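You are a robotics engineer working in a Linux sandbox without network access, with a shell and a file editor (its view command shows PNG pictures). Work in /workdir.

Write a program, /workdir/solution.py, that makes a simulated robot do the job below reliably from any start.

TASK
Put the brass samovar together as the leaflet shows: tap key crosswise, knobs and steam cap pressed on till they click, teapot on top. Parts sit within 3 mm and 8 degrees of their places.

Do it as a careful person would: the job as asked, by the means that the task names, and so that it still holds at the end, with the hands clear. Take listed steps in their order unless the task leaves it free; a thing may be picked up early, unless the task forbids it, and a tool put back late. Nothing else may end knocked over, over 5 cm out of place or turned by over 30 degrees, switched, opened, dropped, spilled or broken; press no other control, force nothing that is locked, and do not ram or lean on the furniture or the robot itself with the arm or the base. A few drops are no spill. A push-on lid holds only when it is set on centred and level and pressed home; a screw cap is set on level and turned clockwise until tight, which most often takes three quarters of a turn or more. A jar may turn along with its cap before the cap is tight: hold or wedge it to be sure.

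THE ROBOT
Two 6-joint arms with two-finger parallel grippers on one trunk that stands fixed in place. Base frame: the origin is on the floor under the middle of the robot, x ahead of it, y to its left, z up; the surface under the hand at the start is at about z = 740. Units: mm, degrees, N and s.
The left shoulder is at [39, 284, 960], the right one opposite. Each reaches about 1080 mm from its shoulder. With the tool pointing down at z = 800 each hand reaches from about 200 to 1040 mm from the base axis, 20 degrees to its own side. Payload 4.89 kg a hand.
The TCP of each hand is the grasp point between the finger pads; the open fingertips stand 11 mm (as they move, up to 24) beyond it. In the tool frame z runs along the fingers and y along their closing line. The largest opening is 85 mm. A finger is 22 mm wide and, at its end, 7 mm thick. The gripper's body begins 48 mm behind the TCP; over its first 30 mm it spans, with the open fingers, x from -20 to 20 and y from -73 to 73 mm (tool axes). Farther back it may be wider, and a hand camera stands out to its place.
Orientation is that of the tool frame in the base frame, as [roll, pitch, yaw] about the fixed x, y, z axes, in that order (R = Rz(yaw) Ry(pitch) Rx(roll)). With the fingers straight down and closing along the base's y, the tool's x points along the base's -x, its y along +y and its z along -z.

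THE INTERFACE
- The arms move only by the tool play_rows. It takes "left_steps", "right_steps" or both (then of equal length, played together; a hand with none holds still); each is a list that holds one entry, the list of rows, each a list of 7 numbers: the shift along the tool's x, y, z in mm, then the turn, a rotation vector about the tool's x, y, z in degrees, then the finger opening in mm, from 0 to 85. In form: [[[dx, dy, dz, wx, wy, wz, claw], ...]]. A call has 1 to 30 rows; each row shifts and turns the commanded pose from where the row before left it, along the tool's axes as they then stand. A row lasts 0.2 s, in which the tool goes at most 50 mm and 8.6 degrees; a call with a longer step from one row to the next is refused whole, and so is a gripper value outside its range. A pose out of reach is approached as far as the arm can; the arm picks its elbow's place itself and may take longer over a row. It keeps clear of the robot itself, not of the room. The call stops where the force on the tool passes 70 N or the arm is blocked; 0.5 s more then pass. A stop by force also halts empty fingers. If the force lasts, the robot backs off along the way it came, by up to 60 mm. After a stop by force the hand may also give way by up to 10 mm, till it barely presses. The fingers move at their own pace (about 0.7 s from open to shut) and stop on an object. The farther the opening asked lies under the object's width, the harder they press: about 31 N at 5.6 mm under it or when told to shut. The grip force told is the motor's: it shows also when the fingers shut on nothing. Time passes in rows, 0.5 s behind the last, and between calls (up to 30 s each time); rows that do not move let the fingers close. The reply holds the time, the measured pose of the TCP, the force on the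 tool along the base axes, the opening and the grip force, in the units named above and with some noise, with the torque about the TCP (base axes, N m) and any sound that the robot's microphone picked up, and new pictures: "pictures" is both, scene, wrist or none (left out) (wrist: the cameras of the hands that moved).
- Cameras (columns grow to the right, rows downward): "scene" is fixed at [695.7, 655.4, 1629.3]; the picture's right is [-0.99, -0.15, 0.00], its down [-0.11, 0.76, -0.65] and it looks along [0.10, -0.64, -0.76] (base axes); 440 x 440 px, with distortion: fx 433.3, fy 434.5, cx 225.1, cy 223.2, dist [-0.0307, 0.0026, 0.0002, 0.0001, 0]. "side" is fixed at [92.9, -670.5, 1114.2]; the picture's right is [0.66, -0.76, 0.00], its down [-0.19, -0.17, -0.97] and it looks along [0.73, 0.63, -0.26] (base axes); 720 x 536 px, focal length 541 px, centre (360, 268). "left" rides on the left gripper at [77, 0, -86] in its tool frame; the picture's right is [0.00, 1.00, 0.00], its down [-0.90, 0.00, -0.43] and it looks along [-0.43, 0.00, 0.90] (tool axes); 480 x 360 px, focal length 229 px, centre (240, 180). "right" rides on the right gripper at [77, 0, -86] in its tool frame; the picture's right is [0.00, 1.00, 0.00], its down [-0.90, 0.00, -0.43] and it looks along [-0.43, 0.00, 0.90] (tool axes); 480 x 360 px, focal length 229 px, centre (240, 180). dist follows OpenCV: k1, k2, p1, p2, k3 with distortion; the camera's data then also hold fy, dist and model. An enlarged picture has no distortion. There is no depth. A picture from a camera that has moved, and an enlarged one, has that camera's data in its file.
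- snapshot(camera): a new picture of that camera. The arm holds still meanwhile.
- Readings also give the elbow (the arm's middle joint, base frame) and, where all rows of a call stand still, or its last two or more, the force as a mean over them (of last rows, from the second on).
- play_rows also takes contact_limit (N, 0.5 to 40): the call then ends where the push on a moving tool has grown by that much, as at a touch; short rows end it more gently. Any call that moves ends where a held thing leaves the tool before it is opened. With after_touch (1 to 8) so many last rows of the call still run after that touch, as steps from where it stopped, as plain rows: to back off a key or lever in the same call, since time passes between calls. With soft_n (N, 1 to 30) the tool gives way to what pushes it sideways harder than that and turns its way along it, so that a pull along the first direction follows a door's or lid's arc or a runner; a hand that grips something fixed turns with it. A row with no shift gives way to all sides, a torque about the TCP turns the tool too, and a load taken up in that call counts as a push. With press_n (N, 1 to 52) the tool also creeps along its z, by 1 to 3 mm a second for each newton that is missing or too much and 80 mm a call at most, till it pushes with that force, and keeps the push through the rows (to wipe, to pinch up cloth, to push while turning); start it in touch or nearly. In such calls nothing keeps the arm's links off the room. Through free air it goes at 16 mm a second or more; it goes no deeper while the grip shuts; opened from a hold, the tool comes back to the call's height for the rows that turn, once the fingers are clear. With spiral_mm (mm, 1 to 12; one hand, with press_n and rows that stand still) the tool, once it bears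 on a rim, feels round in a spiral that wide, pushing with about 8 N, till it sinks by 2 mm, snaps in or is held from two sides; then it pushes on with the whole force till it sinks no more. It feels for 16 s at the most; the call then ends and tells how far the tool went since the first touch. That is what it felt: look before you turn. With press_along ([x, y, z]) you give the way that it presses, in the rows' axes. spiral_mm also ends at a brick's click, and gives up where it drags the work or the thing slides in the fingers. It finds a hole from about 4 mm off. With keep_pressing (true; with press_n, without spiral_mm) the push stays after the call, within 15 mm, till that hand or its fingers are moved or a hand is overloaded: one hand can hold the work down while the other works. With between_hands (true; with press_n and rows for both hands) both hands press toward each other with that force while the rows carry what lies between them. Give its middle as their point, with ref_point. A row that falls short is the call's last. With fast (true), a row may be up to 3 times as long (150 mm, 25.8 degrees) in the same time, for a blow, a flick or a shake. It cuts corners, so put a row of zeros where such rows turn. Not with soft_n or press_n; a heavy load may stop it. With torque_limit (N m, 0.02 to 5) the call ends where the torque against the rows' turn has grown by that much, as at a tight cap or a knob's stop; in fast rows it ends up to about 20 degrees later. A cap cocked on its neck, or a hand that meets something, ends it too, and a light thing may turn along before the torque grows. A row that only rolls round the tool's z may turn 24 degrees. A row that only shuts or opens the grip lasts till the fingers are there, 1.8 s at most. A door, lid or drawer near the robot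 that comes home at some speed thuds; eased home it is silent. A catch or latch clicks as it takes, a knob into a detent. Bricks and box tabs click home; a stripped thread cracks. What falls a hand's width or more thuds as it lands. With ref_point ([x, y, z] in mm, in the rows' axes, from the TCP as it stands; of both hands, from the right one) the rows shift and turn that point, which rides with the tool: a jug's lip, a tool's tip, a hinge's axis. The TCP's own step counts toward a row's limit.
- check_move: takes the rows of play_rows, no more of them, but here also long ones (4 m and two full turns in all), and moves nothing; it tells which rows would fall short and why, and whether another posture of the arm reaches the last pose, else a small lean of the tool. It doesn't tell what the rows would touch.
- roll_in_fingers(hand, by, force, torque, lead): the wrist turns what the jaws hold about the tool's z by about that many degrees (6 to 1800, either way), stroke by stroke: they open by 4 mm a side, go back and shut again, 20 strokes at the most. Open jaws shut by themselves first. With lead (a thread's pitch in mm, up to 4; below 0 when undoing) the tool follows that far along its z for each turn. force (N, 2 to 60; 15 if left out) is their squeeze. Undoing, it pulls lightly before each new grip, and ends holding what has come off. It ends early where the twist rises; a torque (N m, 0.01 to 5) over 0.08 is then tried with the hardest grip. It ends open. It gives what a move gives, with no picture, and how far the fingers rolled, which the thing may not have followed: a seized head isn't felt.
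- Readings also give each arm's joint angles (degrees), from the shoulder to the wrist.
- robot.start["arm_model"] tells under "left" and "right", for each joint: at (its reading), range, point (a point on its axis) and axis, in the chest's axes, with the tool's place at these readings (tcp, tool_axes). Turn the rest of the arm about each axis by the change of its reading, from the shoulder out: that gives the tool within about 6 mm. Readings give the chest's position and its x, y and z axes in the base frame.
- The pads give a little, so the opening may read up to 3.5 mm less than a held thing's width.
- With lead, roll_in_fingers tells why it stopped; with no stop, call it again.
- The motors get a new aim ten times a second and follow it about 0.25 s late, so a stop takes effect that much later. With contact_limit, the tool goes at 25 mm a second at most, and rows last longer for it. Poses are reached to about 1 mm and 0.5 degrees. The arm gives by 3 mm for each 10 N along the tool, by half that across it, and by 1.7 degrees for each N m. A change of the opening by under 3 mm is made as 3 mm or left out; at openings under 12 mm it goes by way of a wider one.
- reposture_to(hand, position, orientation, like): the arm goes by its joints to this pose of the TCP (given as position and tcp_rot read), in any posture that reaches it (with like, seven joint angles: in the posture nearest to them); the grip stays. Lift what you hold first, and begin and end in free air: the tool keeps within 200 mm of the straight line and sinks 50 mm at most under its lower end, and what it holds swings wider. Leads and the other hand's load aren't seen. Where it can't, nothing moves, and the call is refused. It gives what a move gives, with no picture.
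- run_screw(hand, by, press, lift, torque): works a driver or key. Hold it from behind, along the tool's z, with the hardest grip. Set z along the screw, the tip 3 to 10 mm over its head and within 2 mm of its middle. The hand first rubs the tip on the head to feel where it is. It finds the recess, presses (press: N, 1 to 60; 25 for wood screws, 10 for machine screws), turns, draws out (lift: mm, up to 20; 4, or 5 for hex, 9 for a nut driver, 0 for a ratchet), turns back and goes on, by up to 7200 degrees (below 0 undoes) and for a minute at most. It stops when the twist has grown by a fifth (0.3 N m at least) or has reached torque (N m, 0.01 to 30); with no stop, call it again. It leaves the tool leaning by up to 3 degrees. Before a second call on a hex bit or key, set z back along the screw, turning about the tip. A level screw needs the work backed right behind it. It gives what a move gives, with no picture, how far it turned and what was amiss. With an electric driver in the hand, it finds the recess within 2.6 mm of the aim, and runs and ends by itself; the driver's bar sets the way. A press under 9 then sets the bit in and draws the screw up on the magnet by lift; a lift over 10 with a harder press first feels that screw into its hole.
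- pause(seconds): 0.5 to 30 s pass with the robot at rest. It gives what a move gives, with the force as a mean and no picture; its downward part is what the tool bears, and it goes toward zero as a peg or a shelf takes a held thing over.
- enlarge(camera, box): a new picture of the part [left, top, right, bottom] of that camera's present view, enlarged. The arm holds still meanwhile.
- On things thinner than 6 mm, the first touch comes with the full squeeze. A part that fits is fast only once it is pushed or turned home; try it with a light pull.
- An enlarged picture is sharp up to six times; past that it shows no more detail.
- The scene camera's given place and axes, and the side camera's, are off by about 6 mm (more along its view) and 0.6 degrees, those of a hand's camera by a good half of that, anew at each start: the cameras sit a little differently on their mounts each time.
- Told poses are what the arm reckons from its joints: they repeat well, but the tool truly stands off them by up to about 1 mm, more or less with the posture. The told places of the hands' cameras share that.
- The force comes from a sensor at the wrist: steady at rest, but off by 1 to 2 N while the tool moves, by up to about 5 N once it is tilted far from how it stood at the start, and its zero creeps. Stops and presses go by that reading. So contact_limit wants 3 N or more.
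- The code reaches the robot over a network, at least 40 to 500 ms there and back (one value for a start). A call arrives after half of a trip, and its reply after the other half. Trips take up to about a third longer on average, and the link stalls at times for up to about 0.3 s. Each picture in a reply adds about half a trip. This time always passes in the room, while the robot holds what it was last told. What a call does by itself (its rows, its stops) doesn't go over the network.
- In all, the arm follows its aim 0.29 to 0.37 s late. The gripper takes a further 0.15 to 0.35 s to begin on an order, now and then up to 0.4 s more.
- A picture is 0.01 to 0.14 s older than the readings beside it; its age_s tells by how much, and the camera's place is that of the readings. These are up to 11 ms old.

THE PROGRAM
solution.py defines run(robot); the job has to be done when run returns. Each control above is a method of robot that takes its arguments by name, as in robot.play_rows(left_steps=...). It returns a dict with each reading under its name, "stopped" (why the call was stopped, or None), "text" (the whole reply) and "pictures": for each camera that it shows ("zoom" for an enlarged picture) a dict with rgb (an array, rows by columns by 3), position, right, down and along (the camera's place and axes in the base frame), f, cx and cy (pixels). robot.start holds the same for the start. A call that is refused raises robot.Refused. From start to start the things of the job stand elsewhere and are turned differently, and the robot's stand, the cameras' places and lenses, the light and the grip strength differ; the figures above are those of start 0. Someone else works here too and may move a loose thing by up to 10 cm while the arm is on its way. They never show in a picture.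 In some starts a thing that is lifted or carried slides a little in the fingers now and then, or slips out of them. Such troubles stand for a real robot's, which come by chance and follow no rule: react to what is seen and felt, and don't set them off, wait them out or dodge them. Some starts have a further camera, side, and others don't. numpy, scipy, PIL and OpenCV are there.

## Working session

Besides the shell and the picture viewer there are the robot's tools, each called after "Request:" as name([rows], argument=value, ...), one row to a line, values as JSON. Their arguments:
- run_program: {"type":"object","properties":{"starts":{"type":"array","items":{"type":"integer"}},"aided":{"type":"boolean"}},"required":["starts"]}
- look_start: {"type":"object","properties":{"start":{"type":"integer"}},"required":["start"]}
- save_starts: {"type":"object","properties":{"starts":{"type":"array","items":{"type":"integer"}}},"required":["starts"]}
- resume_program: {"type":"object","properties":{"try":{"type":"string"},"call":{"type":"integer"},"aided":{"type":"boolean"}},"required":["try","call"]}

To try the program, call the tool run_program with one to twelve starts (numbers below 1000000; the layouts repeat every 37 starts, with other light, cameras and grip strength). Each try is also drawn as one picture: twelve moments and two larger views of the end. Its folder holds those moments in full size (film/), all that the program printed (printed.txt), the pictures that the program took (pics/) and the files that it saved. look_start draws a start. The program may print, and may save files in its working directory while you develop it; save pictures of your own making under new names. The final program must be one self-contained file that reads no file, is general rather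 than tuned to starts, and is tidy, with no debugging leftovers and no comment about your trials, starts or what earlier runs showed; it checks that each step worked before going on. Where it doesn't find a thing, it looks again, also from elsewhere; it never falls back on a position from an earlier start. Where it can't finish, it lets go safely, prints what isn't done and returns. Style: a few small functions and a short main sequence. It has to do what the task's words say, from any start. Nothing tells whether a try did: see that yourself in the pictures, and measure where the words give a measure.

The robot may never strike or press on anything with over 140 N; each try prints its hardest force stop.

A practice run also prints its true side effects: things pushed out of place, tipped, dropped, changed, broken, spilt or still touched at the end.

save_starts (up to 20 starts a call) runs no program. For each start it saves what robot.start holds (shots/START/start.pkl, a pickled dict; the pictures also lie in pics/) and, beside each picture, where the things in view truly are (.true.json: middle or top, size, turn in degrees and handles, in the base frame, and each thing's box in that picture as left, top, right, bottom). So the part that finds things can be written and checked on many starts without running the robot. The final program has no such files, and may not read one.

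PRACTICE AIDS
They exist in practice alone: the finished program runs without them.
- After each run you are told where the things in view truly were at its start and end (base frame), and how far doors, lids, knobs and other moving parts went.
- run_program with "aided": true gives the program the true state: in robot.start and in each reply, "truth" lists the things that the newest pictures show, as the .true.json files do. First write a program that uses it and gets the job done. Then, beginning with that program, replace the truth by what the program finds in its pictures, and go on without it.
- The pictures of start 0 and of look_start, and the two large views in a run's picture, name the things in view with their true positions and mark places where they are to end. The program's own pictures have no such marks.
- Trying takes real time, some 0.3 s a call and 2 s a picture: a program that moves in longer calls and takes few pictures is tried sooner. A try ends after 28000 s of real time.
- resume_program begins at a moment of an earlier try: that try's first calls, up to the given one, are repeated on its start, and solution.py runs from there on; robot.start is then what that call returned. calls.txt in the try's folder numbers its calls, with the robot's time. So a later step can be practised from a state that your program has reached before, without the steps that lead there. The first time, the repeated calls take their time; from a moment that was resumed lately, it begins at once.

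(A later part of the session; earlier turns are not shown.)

View /tmp/m.png

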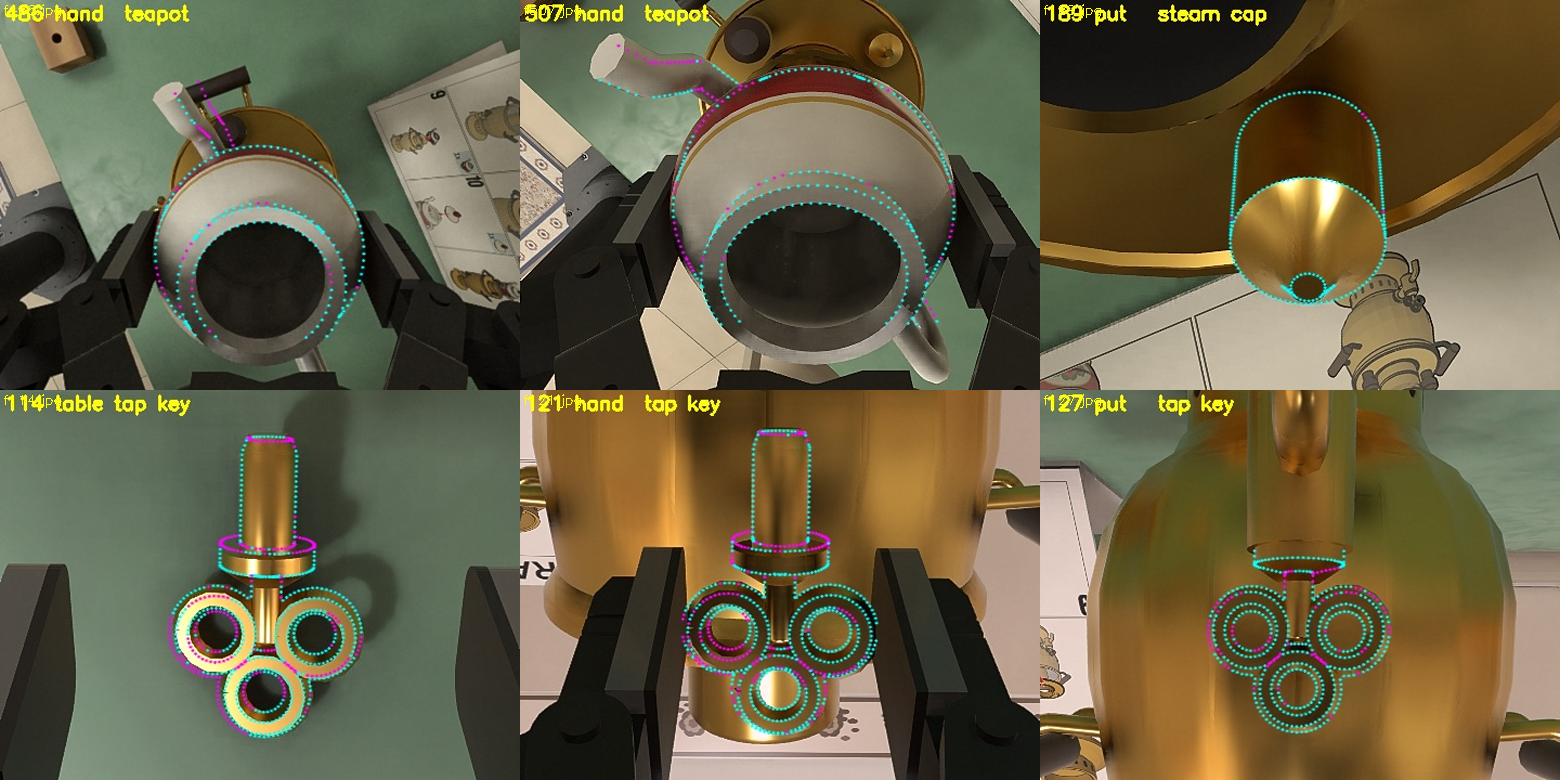

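```bash
cd /workdir/dev && ls -la && wc -l p*.py && cat build.sh && cat p1_geom.py p1_parts.py
```

```text
total 248
drwxr-xr-x 2 agent agent  4096 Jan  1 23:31 .
drwxr-xr-x 7 agent agent  4096 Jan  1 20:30 ..
-rw-r--r-- 1 agent agent  5622 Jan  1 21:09 ba.py
-rwxr-xr-x 1 agent agent   197 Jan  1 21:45 build.sh
-rw-r--r-- 1 agent agent   599 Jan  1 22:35 c1.py
-rw-r--r-- 1 agent agent   547 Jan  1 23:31 c2.py
-rw-r--r-- 1 agent agent  5651 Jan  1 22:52 dbg.py
-rw-r--r-- 1 agent agent  1611 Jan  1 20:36 e1.py
-rw-r--r-- 1 agent agent  3188 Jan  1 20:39 e2.py
-rw-r--r-- 1 agent agent  2391 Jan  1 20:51 e3.py
-rw-r--r-- 1 agent agent  3119 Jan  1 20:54 e4.py
-rwxr-xr-x 1 agent agent   217 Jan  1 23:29 ev.sh
-rw-r--r-- 1 agent agent  3249 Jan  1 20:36 k0.py
-rw-r--r-- 1 agent agent   958 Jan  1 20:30 kin_test.py
-rw-r--r-- 1 agent agent  1528 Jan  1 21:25 lib.py
-rw-r--r-- 1 agent agent   311 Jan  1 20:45 ml.py
-rw-r--r-- 1 agent agent  1775 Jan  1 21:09 models0.py
-rw-r--r-- 1 agent agent   803 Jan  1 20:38 mont.py
-rw-r--r-- 1 agent agent  1519 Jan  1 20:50 ov.py
-rw-r--r-- 1 agent agent  9419 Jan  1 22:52 p1_geom.py
-rw-r--r-- 1 agent agent  5813 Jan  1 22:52 p1_parts.py
-rw-r--r-- 1 agent agent  5630 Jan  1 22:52 p2_fit.py
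-rw-r--r-- 1 agent agent  5506 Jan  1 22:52 p3_find.py
-rw-r--r-- 1 agent agent  8588 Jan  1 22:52 p4_arm.py
-rw-r--r-- 1 agent agent 13904 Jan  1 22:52 p5_plan.py
-rw-r--r-- 1 agent agent 10374 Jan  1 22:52 p6_job.py
-rw-r--r-- 1 agent agent  7866 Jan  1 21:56 p6_old.py
-rw-r--r-- 1 agent agent  1985 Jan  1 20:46 rect.py
-rwxr-xr-x 1 agent agent    90 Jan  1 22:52 show.sh
-rw-r--r-- 1 agent agent 32956 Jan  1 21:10 st.pkl
-rw-r--r-- 1 agent agent   597 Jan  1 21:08 t1.py
-rw-r--r-- 1 agent agent   360 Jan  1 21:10 t2.py
-rw-r--r-- 1 agent agent  1387 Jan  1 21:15 t3.py
-rw-r--r-- 1 agent agent   855 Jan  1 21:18 t4.py
-rw-r--r-- 1 agent agent   690 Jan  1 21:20 t5.py
-rw-r--r-- 1 agent agent  1090 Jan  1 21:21 t6.py
-rw-r--r-- 1 agent agent   923 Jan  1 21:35 t7.py
-rw-r--r-- 1 agent agent  2752 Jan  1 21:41 tplan.py
-rw-r--r-- 1 agent agent   923 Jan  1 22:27 x1.py
  224 p1_geom.py
   89 p1_parts.py
  111 p2_fit.py
  107 p3_find.py
  171 p4_arm.py
  255 p5_plan.py
  234 p6_job.py
  176 p6_old.py
 1367 total
#!/bin/sh
cd /workdir/dev
cat p1_geom.py p1_parts.py p2_fit.py p3_find.py p4_arm.py p5_plan.py p6_job.py "$@" > ../solution.py
python -c "import ast;ast.parse(open('/workdir/solution.py').read())"
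"""Assemble the brass samovar in the leaflet's order, with two arms and their hand cameras.

Units are mm, degrees and N. A pose is a 4 x 4 matrix in the base frame. A part's own frame has
its origin in the middle of its foot and z along its axis; the urn's tap points along its -y.
"""
import itertools
from collections import namedtuple
from contextlib import suppress
from functools import cache, cached_property

import cv2
import numpy as np
from scipy.ndimage import gaussian_filter1d, maximum_filter1d
from scipy.spatial import ConvexHull, cKDTree
from scipy.spatial.distance import cdist
from scipy.spatial.transform import Rotation

TABLE = 740.0
X, Y, Z = np.eye(3)
inv = np.linalg.inv
norm = np.linalg.norm


class Trouble(Exception):
    """A step did not work out."""


class OutOfSight(Trouble):
    """Too little of a part shows in the picture."""


# ---------------------------------------------------------------- poses

def shift(x=0.0, y=0.0, z=0.0):
    pose = np.eye(4)
    pose[:3, 3] = x, y, z
    return pose


def turn(vector):
    pose = np.eye(4)
    pose[:3, :3] = cv2.Rodrigues(np.radians(np.asarray(vector, float)))[0]
    return pose


def turn_of(pose):
    return Rotation.from_matrix(pose[:3, :3]).as_rotvec(degrees=True)


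def nudge(step):
    """The pose made of three shifts and a rotation vector."""
    return shift(*step[:3]) @ turn(step[3:])


def apply(pose, points):
    return np.asarray(points) @ pose[:3, :3].T + pose[:3, 3]


def angle_between(a, b):
    return np.degrees(np.arctan2(norm(np.cross(a, b)), np.dot(a, b)))


def swing(a, b):
    """The shortest rotation vector that takes direction a to direction b."""
    axis = np.cross(a, b)
    return angle_between(a, b) * (axis / norm(axis) if norm(axis) > 1e-9 else X)


# ---------------------------------------------------------------- solids

def ring(radius, height, angles):
    return np.stack(np.broadcast_arrays(radius * np.cos(angles), radius * np.sin(angles), height), -1)


class Lathe:
    """A solid of revolution, given as r, z, r, z, ... anticlockwise round its section."""

    def __init__(self, *profile, frame=np.eye(4), creased=True):
        self.frame, self.creased = frame, creased
        self.corners = np.reshape(profile, (-1, 2)).astype(float)
        self.sides = np.diff(self.corners, axis=0)
        self.normals = self.sides[:, ::-1] * (1, -1) / norm(self.sides, axis=1)[:, None]

    def skin(self, spacing):
        points = []
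        for corner, side in zip(self.corners, self.sides):
            for share in np.linspace(0, 1, int(norm(side) / spacing) + 1, endpoint=False):
                r, z = corner + share * side
                points.append(ring(r, z, np.linspace(0, 2 * np.pi, int(6.3 * r / spacing) + 4, endpoint=False)))
        return np.vstack(points)

    def edges(self, eye, spacing):
        """Points, tangents and outward directions along the creases and contours seen from eye."""
        found = [np.zeros((0, 3, 3))]
        for (r, z), before, after in zip(self.corners[1:], self.normals, np.roll(self.normals, -1, 0)):
            if r > 0 and self.creased:
                angles = np.linspace(0, 2 * np.pi, int(6.3 * r / spacing) + 8, endpoint=False)
                points = ring(r, z, angles)
                facing = [np.sum(ring(*normal, angles) * (eye - points), 1) > 0 for normal in (before, after)]
                sharp = before @ after < 0.8
                keep = facing[0] | facing[1] if sharp else facing[0] ^ facing[1]
                found.append(np.stack([points, ring(1, 0, angles + np.pi / 2), ring(*before + after, angles)], 1)[keep])
        for (r, z), side, normal in zip(self.corners, self.sides, self.normals):
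            cosine = (r - normal[1] * (eye[2] - z) / normal[0]) / (norm(eye[:2]) + 1e-9) if normal[0] > 0 else 2
            if abs(cosine) < 1:
                count = int(norm(side) / spacing) + 1
                along = (r, z) + (np.arange(count)[:, None] + 0.5) / count * side
                for angle in np.arctan2(eye[1], eye[0]) + np.arccos(cosine) * np.array([-1, 1]):
                    angles = np.full(count, angle)
                    found.append(np.stack([ring(*along.T, angles), ring(*side, angles), ring(*normal, angles)], 1))
        return np.vstack(found)

    def hides(self, points, eye):
        """Which of the lines from the points to eye pass through the solid."""
        ray = eye - points
        rise = np.where(np.abs(ray[:, 2:]) < 1e-3, 1e-3, ray[:, 2:])
        first, slope = (self.corners[:-1, 1] - points[:, 2:]) / rise, self.sides[:, 1] / rise
        flat = np.sum(ray[:, :2] ** 2, 1)[:, None]
        mixed = np.sum(ray[:, :2] * points[:, :2], 1)[:, None]
        own = np.sum(points[:, :2] ** 2, 1)[:, None]
        r, dr = self.corners[:-1, 0], self.sides[:, 0]
        a = flat * slope ** 2 - dr ** 2 + 1e-12
        b = (flat * first + mixed) * slope - r * dr
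        square = b * b - a * (own + (2 * mixed + flat * first) * first - r * r)
        root, hit = np.sqrt(np.abs(square)), False
        for share in (-b - root) / a, (-b + root) / a:
            hit = hit | (square > 0) & (np.abs(share - 0.5) < 0.5) & (np.abs(first + share * slope - 0.5) < 0.5)
        return hit.any(1)


class Block:
    """A box between two corners."""

    def __init__(self, low, high, frame=np.eye(4)):
        self.frame = frame @ shift(*np.add(low, high) / 2)
        self.half = np.abs(np.subtract(high, low)) / 2

    def skin(self, spacing):
        grid = np.meshgrid(*[np.linspace(-h, h, int(2 * h / spacing) + 2) for h in self.half])
        points = np.stack(grid, -1).reshape(-1, 3)
        return points[self.distance(points) > -1e-6]

    def edges(self, eye, spacing):
        found = []
        for axis, signs in itertools.product(range(3), itertools.product((-1, 1), repeat=2)):
            out, tangent = np.insert(signs, axis, 0), np.eye(3)[axis]
            along = np.arange(1 - self.half[axis], self.half[axis] - 1, spacing)
            found += [[out * self.half + a * tangent, tangent, out] for a in along]
        return np.array(found)

    def hides(self, points, eye):
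        ray = eye - points + 1e-9
        middle, half = -points / ray, self.half / np.abs(ray)
        return np.maximum((middle - half).max(1), 0) < np.minimum((middle + half).min(1), 1)

    def distance(self, points):
        over = np.abs(points) - self.half
        return norm(np.maximum(over, 0), axis=1) + np.minimum(over.max(1), 0)


def rods(radius, *joints):
    """Round bars from joint to joint."""
    return [Lathe(0, 0, radius, 0, radius, norm(b - a), 0, norm(b - a), frame=shift(*a) @ turn(swing(Z, b - a)),
                  creased=len(joints) == 2) for a, b in itertools.pairwise(np.array(joints, float))]


def skin(solids, spacing):
    """Points on the surfaces of the solids."""
    return np.vstack([apply(solid.frame, solid.skin(spacing)) for solid in solids])


def hidden(bodies, points, eye):
    """Which points are hidden from eye by the bodies, each a pair of solids and their pose."""
    result = np.zeros(len(points), bool)
    for solids, pose in bodies:
        for solid in solids:
            local = inv(pose @ solid.frame)
            result[~result] = solid.hides(apply(local, points[~result]), apply(local, eye))
    return result


def outline(solids, pose, eye, spacing, others):
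    """Points and tangents, in the base frame, of the edges of the solids that eye can see."""
    edges = []
    for solid in solids:
        frame = pose @ solid.frame
        edges.append(solid.edges(apply(inv(frame), eye), spacing) @ frame[:3, :3].T)
        edges[-1][:, 0] += frame[:3, 3]
    points, tangents, out = np.vstack(edges).transpose(1, 0, 2)
    lifted = points + 0.2 * out / norm(out, axis=1)[:, None]
    seen = ~hidden([(solids, pose), *others], lifted, eye)
    return points[seen], tangents[seen]


def finger_tip(gap):
    """How far the fingertips stand beyond the TCP at this opening."""
    return np.sqrt(57.15 ** 2 - (gap / 2 - 5.5) ** 2) - 32.6


def bar(a, b, width, thickness):
    """A link of the gripper between two points (y, z)."""
    a, b = np.array([0, *a]), np.array([0, *b])
    return Block((-width, -thickness, -thickness), (width, thickness, norm(b - a) + thickness),
                 shift(*a) @ turn(swing(Z, b - a)))


def gripper(gap):
    """The hand as boxes in the tool's frame; the first two are the finger pads."""
    tip, y = finger_tip(gap), gap / 2
    knuckle = 57 + 0.13 * gap, tip - 85 - 0.1 * gap
    sides = [[Block((-11, s * y, tip - 37.5), (11, s * (y + 7), tip)),
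              Block((-7.5, s * y, tip - 45), (7.5, s * (y + 13.5), tip - 6.5)),
              bar((s * (y + 7.5), tip - 44), (s * 13, -76), 19.5, 6),
              bar((s * (y + 25), tip - 50), (s * knuckle[0], knuckle[1]), 13.5, 6.5)] for s in (-1, 1)]
    return [*itertools.chain(*zip(*sides)), Block((-20, -22, -100), (20, 22, -48)),
            Block((-22, -68, -100), (22, 68, -65)), Block((-40, -40, -200), (40, 40, -98)),
            Block((38, -18, -124), (97, 18, -80))]


def pad_faces(gap):
    """The faces of the finger pads that a hand's own camera sees."""
    tip, y = finger_tip(gap), gap / 2
    return [face for s in (-1, 1) for face in (Block((-11, s * y, tip - 37.7), (11, s * y, tip - 0.4)),
                                               Block((11, s * (y + 1.5), tip - 37.7), (11, s * (y + 6.65), tip - 3.7)))]


# ---------------------------------------------------------------- the samovar's parts

ROUND = 36
ANY_TURN, ANY_LEAN = range(0, 360, 10), range(-150, 151, 10)

# The fingers close, `width` apart, on the stretch of the frame's z axis from `low` to `high`.
# The tool may be turned about that axis, and lean away from it.
Hold = namedtuple("Hold", "low high width turns leans frame", defaults=((0,), range(-60, 61, 10), np.eye(4)))


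class Part:
    """A thing on the table.

    It looks the same in `mates` turns about its axis and can rest with that axis at any of `tilts`.
    Its place is `seat` in the frame of `base`, and it sinks by `entry` on its way there."""

    def __init__(self, name, solids, mates=1, tilts=(0,), holds=(), base=None, seat=None, entry=0, clicks=False):
        self.name, self.solids, self.mates, self.tilts = name, solids, mates, tilts
        self.holds, self.base, self.seat, self.entry, self.clicks = holds, base, seat, entry, clicks
        self.coarse = skin(solids, 7)
        self.box = Block(self.coarse.min(0), self.coarse.max(0))
        self.skin = skin(solids, min(self.box.half.max() / 15, 2.5))
        self.pose, self.mounted = None, False

    def resting(self, tilt, yaw):
        """Its pose at rest on the table, with its middle over the base frame's origin."""
        pose = turn(yaw * Z) @ turn(tilt * X) @ inv(self.box.frame)
        return shift(z=TABLE - apply(pose, self.skin)[:, 2].min()) @ pose

    @property
    def place(self):
        return self.base.pose @ self.seat

    def middle(self, pose):
        return (pose @ self.box.frame)[:3, 3]


def samovar():
    """The stand and the key block, which stay where they are, then the parts in the leaflet's order."""
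    def pin(x, y, r):
        return Lathe(0, 10, r, 10, r, 18.5, r - 0.9, 20.2, 0, 20.2, frame=shift(x, y))

    def bow(x, z):
        return Lathe(3.8, 0, 5, -2.1, 7.2, -2.1, 8.5, 0, 7.2, 2.1, 5, 2.1, 3.8, 0, frame=shift(x, 0, z) @ turn(90 * X))

    def handle(s):
        stays = [rods(2.8, (s * 61, y, 99), (s * 78, y, 99), (s * 86.5, y, 107)) for y in (-20, 20)]
        return itertools.chain(rods(7, (s * 88.2, -26, 111), (s * 88.2, 26, 111)), *stays)

    def endwise(length):
        return Hold(0, 0, length, (0, 180), [0], shift(z=length / 2) @ turn(90 * X))

    stand = Part("stand", [Lathe(0, 0, 55.5, 0, 58, 3, 58, 11, 28.5, 20, 28, 23, 36, 30, 36, 55, 32, 55, 31.3, 54,
                                 31.3, 30, 0, 30)], ROUND)
    block = Part("key block", [Block((-30, -25, 0), (30, 25, 26))], 2)
    grate = Part("grate", [Lathe(0, 0, 29, 0, 29, 3.5, 6, 3.5, 6, 28.5, 5, 30, 0, 30)], ROUND,
                 holds=[Hold(12, 28, 12)], base=stand, seat=shift(z=30), entry=25)
    urn = Part("urn", [Lathe(19, 0, 29, 0, 29, 10, 37, 11, 39, 19, 52.3, 28.3, 61.4, 45, 65, 63, 65.6, 82, 61.7, 110,
                             59.4, 120, 64, 129, 64, 130, 58, 130, 58, 60, 52, 42, 38, 28, 22.4, 24, 22.4, 167, 21, 168, 19.2, 168, 19, 0),
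                       Lathe(0, 28, 5, 28.5, 9.6, 32.5, 9.6, 59.3, 6.2, 59.3, 5.4, 58, 5.4, 40, 0, 40, frame=shift(0, -90.3)),
                       *rods(4.5, (0, -63, 47), (0, -81, 47)), *handle(1), *handle(-1),
                       *rods(4.2, (0, -99, 46.5), (0, -113, 45), (0, -117, 39), (0, -119, 26))],
               holds=[Hold(140, 166, 44.8, ANY_TURN)], base=stand, seat=shift(z=41), entry=19)
    key = Part("tap key", [Lathe(0, 0, 4, 0, 4.9, 2.5, 4.9, 19, 8.5, 19, 8.5, 23, 2.7, 24.5, 2.7, 38, 0, 38),
                           bow(-9, 35.5), bow(9, 35.5), bow(0, 46.6)], 2, (0, 100),
               holds=[Hold(35.5, 35.5, 35, [90], ANY_LEAN), Hold(33, 47, 4.3)],
               base=urn, seat=shift(0, -90.3, 40.3), entry=19)
    lid = Part("lid", [Lathe(53, 0, 55, 0, 56, 1, 56, 5, 64, 5, 64, 10, 28.4, 10, 28.4, 27.3, 23.8, 27.3, 23.8, 6, 53, 6,
                             53, 0), pin(-48, 0, 2.8), pin(48, 0, 2.8), pin(0, 48, 4.2)],
               holds=[Hold(14, 27, 56.8, ANY_TURN)], base=urn, seat=shift(z=123.8), entry=38)
    knob = [Lathe(0, 10, 3, 10, 3, 1, 4.3, 0, 7.4, 0, 7.4, 11, 10.9, 16, 10.9, 26, 5.8, 31, 0, 31)]
    knobs = [Part(name, knob, ROUND, (0, 90), holds=[Hold(16, 26, 21.8, leans=ANY_LEAN), endwise(31)],
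                  base=lid, seat=shift(x, 0, 10.4), entry=10, clicks=True) for name, x in (("left knob", -48), ("right knob", 48))]
    cap = Part("steam cap", [Lathe(0, 10, 4.7, 10, 4.7, 1, 5.9, 0, 8.45, 0, 8.45, 18, 4, 22, 1.8, 26, 0, 26)],
               ROUND, (0, 90), holds=[Hold(6, 18, 16.9, leans=ANY_LEAN), endwise(26)],
               base=lid, seat=shift(0, 48, 10.4), entry=10, clicks=True)
    crown = Part("crown", [Lathe(25, 0, 27.8, 0, 27.8, 18.8, 37.1, 32.2, 37.1, 32.8, 34.5, 32.8, 25.1, 17.8, 15.9, 17.8,
                                 15.9, 16, 23.6, 16, 23.6, 1.2, 25, 0)], ROUND,
                 holds=[Hold(32, 32, 74)], base=urn, seat=shift(z=153.7), entry=16)
    teapot = Part("teapot", [Lathe(0, 0, 21, 0, 22, 4, 30, 14, 36, 24, 38.5, 35, 36.8, 46, 30, 56, 23.5, 60, 24, 66,
                                   19.9, 66, 19.9, 22, 17, 14, 10, 9, 0, 8),
                             *rods(3.6, (36, 0, 26), (47, 0, 32), (51.5, 0, 48), (54, 0, 55.5), (61.4, 0, 62)),
                             *rods(3.6, (-35, 0, 50), (-49, 0, 54), (-57, 0, 52), (-60.5, 0, 43), (-55.5, 0, 35), (-37, 0, 26))],
                  holds=[Hold(35, 35, 77, ANY_TURN)], base=crown, seat=shift(z=17.8) @ turn(180 * Z), entry=15)
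    teapot_lid = Part("teapot lid", [Lathe(0, 0, 17, 0, 18.7, 1.6, 18.7, 6.5, 25, 6.5, 25, 8.8, 7.7, 16.5, 8, 26.8, 4, 31,
                                           0, 31)], ROUND, holds=[Hold(18, 27, 16)], base=teapot, seat=shift(z=59.5), entry=7)
    return [stand, block, grate, urn, key, lid, *knobs, cap, crown, teapot, teapot_lid]
```

```bash
cd /workdir/dev && cat p2_fit.py p3_find.py
```

```text
# ---------------------------------------------------------------- fitting edges in pictures

OPPONENT = np.array([[0.33, 0.33, 0.33], [1.2, -1.2, 0], [0.5, 0.5, -1]], np.float32)


class View:
    """A picture of a hand's camera."""

    def __init__(self, picture, tool, mount, gap):
        self.rgb, self.f = picture["rgb"], picture["f"]
        self.centre = np.array([picture["cx"], picture["cy"]]) - 0.5
        self.tool, self.camera = tool, tool @ mount
        self.hand = gripper(gap)[:-1], tool
        self.smooth = cv2.GaussianBlur(self.rgb.astype(np.float32) @ OPPONENT.T, (0, 0), 1.0)

    @property
    def eye(self):
        return self.camera[:3, 3]

    def project(self, points):
        local = apply(inv(self.camera), points)
        return self.centre + self.f * local[..., :2] / np.maximum(local[..., 2:], 1)

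    def at_height(self, pixels, z):
        """Where the rays of these pixels meet the level z."""
        rays = np.insert((pixels - self.centre) / self.f, 2, 1, axis=-1) @ self.camera[:3, :3].T
        return self.eye + rays * (z - self.eye[2]) / np.minimum(rays[..., 2:], -0.05)

    def contains(self, pixels, border=3):
        return np.all((pixels > border) & (pixels < np.array(self.rgb.shape[1::-1]) - border - 1), axis=-1)


def sample(image, pixels):
    return cv2.remap(image, pixels.astype(np.float32), None, cv2.INTER_LINEAR, borderMode=cv2.BORDER_REPLICATE)


class Probes:
    """Short lines across a model's edges, and where along each the picture shows an edge."""
    REACH = 48

    def __init__(self, view, solids, pose, others=()):
        self.scale = view.f / norm(pose[:3, 3] - view.eye)
        points, tangents = outline(solids, pose, view.eye, 5 / self.scale, [view.hand, *others])
        pixels = view.project(points)
        along = view.project(points + 0.01 * tangents) - pixels
        along /= norm(along, axis=1)[:, None] + 1e-12
        keep = view.contains(pixels)
        if keep.sum() < 20:
            raise OutOfSight("a part is out of sight")
        self.points, self.pixels, along = points[keep], pixels[keep], along[keep]
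        self.view, self.across = view, along[:, ::-1] * (1, -1)
        self.steps = np.arange(-self.REACH, self.REACH + 1)
        lines = self.pixels[:, None] + self.steps[:, None] * self.across[:, None]
        strips = [sample(view.smooth, lines + k * along[:, None]) for k in (-2, 0, 2)]
        slope = norm(np.gradient(np.mean(strips, 0), axis=1), axis=2)
        slope = np.maximum(slope - 0.5 * norm(strips[2] - strips[0], axis=2) / 4, 0)
        before, after = np.roll(slope, 1, 1), np.roll(slope, -1, 1)
        peak = (slope > before) & (slope >= after) & (np.abs(self.steps) < self.REACH)
        self.strength = peak * slope ** 2 / (slope ** 2 + 2.5 ** 2)
        self.offsets = self.steps + peak * 0.5 * (after - before) / np.maximum(2 * slope - before - after, 1e-6)

    def rates(self, frame):
        """Pixels across each edge for a small nudge of the model about this frame."""
        moved = [apply(frame @ nudge(0.01 * step) @ inv(frame), self.points) for step in np.eye(6)]
        return np.sum((self.view.project(np.array(moved)) - self.pixels) * self.across, 2).T / 0.01

    def support(self, expected, blur):
        """Edge strength summed over the probes, for each row of expected offsets."""
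        wide = gaussian_filter1d(maximum_filter1d(self.strength, 2 * int(blur) + 1), blur)
        columns = np.clip(np.rint(expected).astype(int) + self.REACH, 0, 2 * self.REACH)
        return wide[np.arange(len(wide)), columns].sum(-1)

    def match(self, expected, blur):
        """The offset of the edge near each expected one, and how sure it is."""
        weights = self.strength * np.exp(-0.5 * ((self.offsets - expected[:, None]) / blur) ** 2)
        total = weights.sum(1) + 1e-9
        return np.sum(weights * self.offsets, 1) / total, weights.max(1)


def descend(probes, rates, step, spread, blurs):
    """Pull the nudge toward the nearest edges; spread is how far each of its six parts may be off."""
    for blur in blurs:
        matrix, vector, support = np.diag(1 / spread ** 2), np.zeros(6), []
        for lines, rate in zip(probes, rates):
            offsets, weights = lines.match(rate @ step, blur)
            matrix += 0.1 * rate.T * weights @ rate
            vector += 0.1 * rate.T * weights @ offsets
            support.append(weights)
        step = np.linalg.solve(matrix, vector)
    return np.concatenate(support).mean(), step


def fit(views, solids, pose, spread, frame=None, others=()):
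    """The pose near the given one whose edges suit the views best, and the share of edges found.

    spread tells how far the pose may be off along and about the axes of frame."""
    spread = np.maximum(spread, 1e-3)
    frame = shift(*pose[:3, 3]) if frame is None else frame
    probes = [Probes(view, solids, pose, others) for view in views]
    rates = [lines.rates(frame) for lines in probes]
    tries = np.random.default_rng(0).normal(size=(2500, 6)) * spread
    support = sum(lines.support(tries @ rate.T, 2.0) for lines, rate in zip(probes, rates))
    starts = [np.zeros(6), *tries[np.argsort(-support)[:6]]]
    step = max((descend(probes, rates, start, spread, (3, 3, 2, 2, 1.5, 1.5)) for start in starts), key=lambda r: r[0])[1]
    pose = frame @ nudge(step) @ inv(frame) @ pose
    probes = [Probes(view, solids, pose, others) for view in views]
    rates = [lines.rates(frame) for lines in probes]
    support, step = descend(probes, rates, np.zeros(6), spread * 0.5, (2, 1.5, 1.5, 1.5))
    return frame @ nudge(step) @ inv(frame) @ pose, support


# ---------------------------------------------------------------- finding parts by their silhouettes

def chroma(rgb):
    logs = np.log(cv2.GaussianBlur(rgb.astype(np.float32), (0, 0), 0.9) + 8)
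    return logs[..., 1:2] - logs[..., ::2]


def table_colour(rgb):
    colours = chroma(rgb)
    return np.median(colours[(colours[..., 0] > 0.08) & (colours[..., 1] < 0.45)], 0)


def square(size):
    return np.ones((size, size), np.uint8)


class Masks:
    """Half-size masks of a view: what is not bare table, and what the hand hides."""

    def __init__(self, view, green):
        self.view = view
        off = (chroma(view.rgb) - green)[::2, ::2]
        light = view.smooth[::2, ::2, 0]
        dark = light < 0.45 * cv2.medianBlur(light.astype(np.uint8), 41)
        self.filled = (off[..., 0] < -0.5 * green[0]) | (np.abs(off[..., 1]) > 0.2) | dark & (off[..., 0] < -0.3 * green[0])
        self.pixels = 2.0 * np.moveaxis(np.indices(light.shape)[::-1], 0, -1)
        hand = hidden([view.hand], view.at_height(self.pixels, TABLE).reshape(-1, 3), view.eye)
        self.hand = cv2.dilate(hand.reshape(light.shape).astype(np.uint8), square(5)) > 0

    def silhouette(self, part, pose):
        pixels = self.view.project(apply(pose, part.skin))
        columns, rows = np.rint(pixels[self.view.contains(pixels, 0)] / 2).astype(int).T
        mask = np.zeros(self.filled.shape, np.uint8)
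        mask[rows, columns] = 1
        return cv2.morphologyEx(mask, cv2.MORPH_CLOSE, square(5))

    def explained(self, parts):
        return cv2.dilate(sum((self.silhouette(part, part.pose) for part in parts), 0 * self.hand.astype(np.uint8)), square(5)) > 0

    def blob(self, known, tried):
        """The place and radius of the most distinct blob on the table that nothing explains, or None."""
        ground = self.view.at_height(self.pixels, TABLE + 10)
        scale = norm(ground - self.view.eye, axis=2) * 2 / self.view.f
        unexplained = (self.filled & ~self.hand & ~self.explained(known)).astype(np.float32)
        allowed = (np.abs(ground[..., 0] - 870) < 350) & (np.abs(ground[..., 1]) < 680)
        for point, radius in tried:
            allowed &= norm(ground - point, axis=2) > radius
        best, found = 0.3, None
        for size in 2, 3, 5, 8, 12, 18, 27:
            inner, outer = (cv2.blur(unexplained, (2 * k + 1,) * 2) for k in (size, 2 * size))
            contrast = (inner - outer) * 4 / 3 * (allowed & (np.abs(size * scale - 63) < 57))
            if contrast.max() > best:
                at = np.unravel_index(contrast.argmax(), contrast.shape)
                best, found = contrast[at], (ground[at], size * scale[at])
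        return found

    def match(self, part, pose, evidence):
        """Slide the part's silhouette over the evidence. Returns the best contrast and the pose there."""
        inside = self.silhouette(part, pose)
        rim = cv2.dilate(inside, square(9)) - inside
        if self.view.contains(self.view.project(apply(pose, part.coarse))).mean() < 0.8 or inside.sum() < 150:
            return 0, pose
        kernel = (inside / inside.sum() - rim / max(rim.sum(), 1)).astype(np.float32)
        contrast = cv2.matchTemplate(np.pad(evidence, 36, constant_values=0.5), kernel, cv2.TM_CCORR)
        _, best, _, at = cv2.minMaxLoc(contrast)
        middle = part.middle(pose)
        moved = self.view.at_height(self.view.project(middle) + 2 * (np.array(at) - 36), middle[2])
        return best, shift(*moved - middle) @ pose


def settle(view, part, pose, others):
    """Fit a part that rests on the table. The lid's turn shows in its pins alone."""
    spread = np.array([2, 2, 0.7, 0, 0, 4])
    pose, support = fit([view], part.solids, pose, spread, shift(*part.middle(pose)), others)
    if part.name == "lid":
        def pin_support(turned):
            lines = Probes(view, part.solids[1:], turned, [(part.solids[:1], turned)])
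            return lines.match(np.zeros(len(lines.points)), 1.2 * lines.scale)[1].mean()
        pose = max((pose @ turn(yaw * Z) for yaw in range(0, 360, 4)), key=pin_support)
        pose, support = fit([view], part.solids, pose, spread / 2, None, others)
    return pose, support


def identify(masks, point, missing, known):
    """Which of the missing parts shows at the point, and its pose, or None."""
    view = masks.view
    evidence = np.where(masks.hand | masks.explained(known), 0.5, masks.filled).astype(np.float32)
    guesses = []
    for part, tilt in [(part, tilt) for part in {id(part.solids): part for part in missing}.values() for tilt in part.tilts]:
        poses = [part.resting(tilt, yaw - 90) for yaw in range(0, 360 if tilt else 360 // part.mates, 15)]
        place = view.at_height(view.project(point), part.middle(poses[0])[2])
        matches = [masks.match(part, shift(*place[:2]) @ pose, evidence) for pose in poses]
        guesses += [(*masks.match(part, pose, evidence), part) for _, pose in sorted(matches, key=lambda m: -m[0])[:3]]
    results = []
    for contrast, pose, part in sorted(guesses, key=lambda g: -g[0])[:6]:
        if contrast > 0.5:
            with suppress(Trouble):
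                pose, support = settle(view, part, pose, bodies(known))
                results.append((support * masks.match(part, pose, evidence)[0], part, pose))
    score, part, pose = max(results, key=lambda r: r[0], default=(0, None, None))
    return (part, pose) if score > 0.42 else None


def bodies(parts):
    return [(part.solids, part.pose) for part in parts]
```

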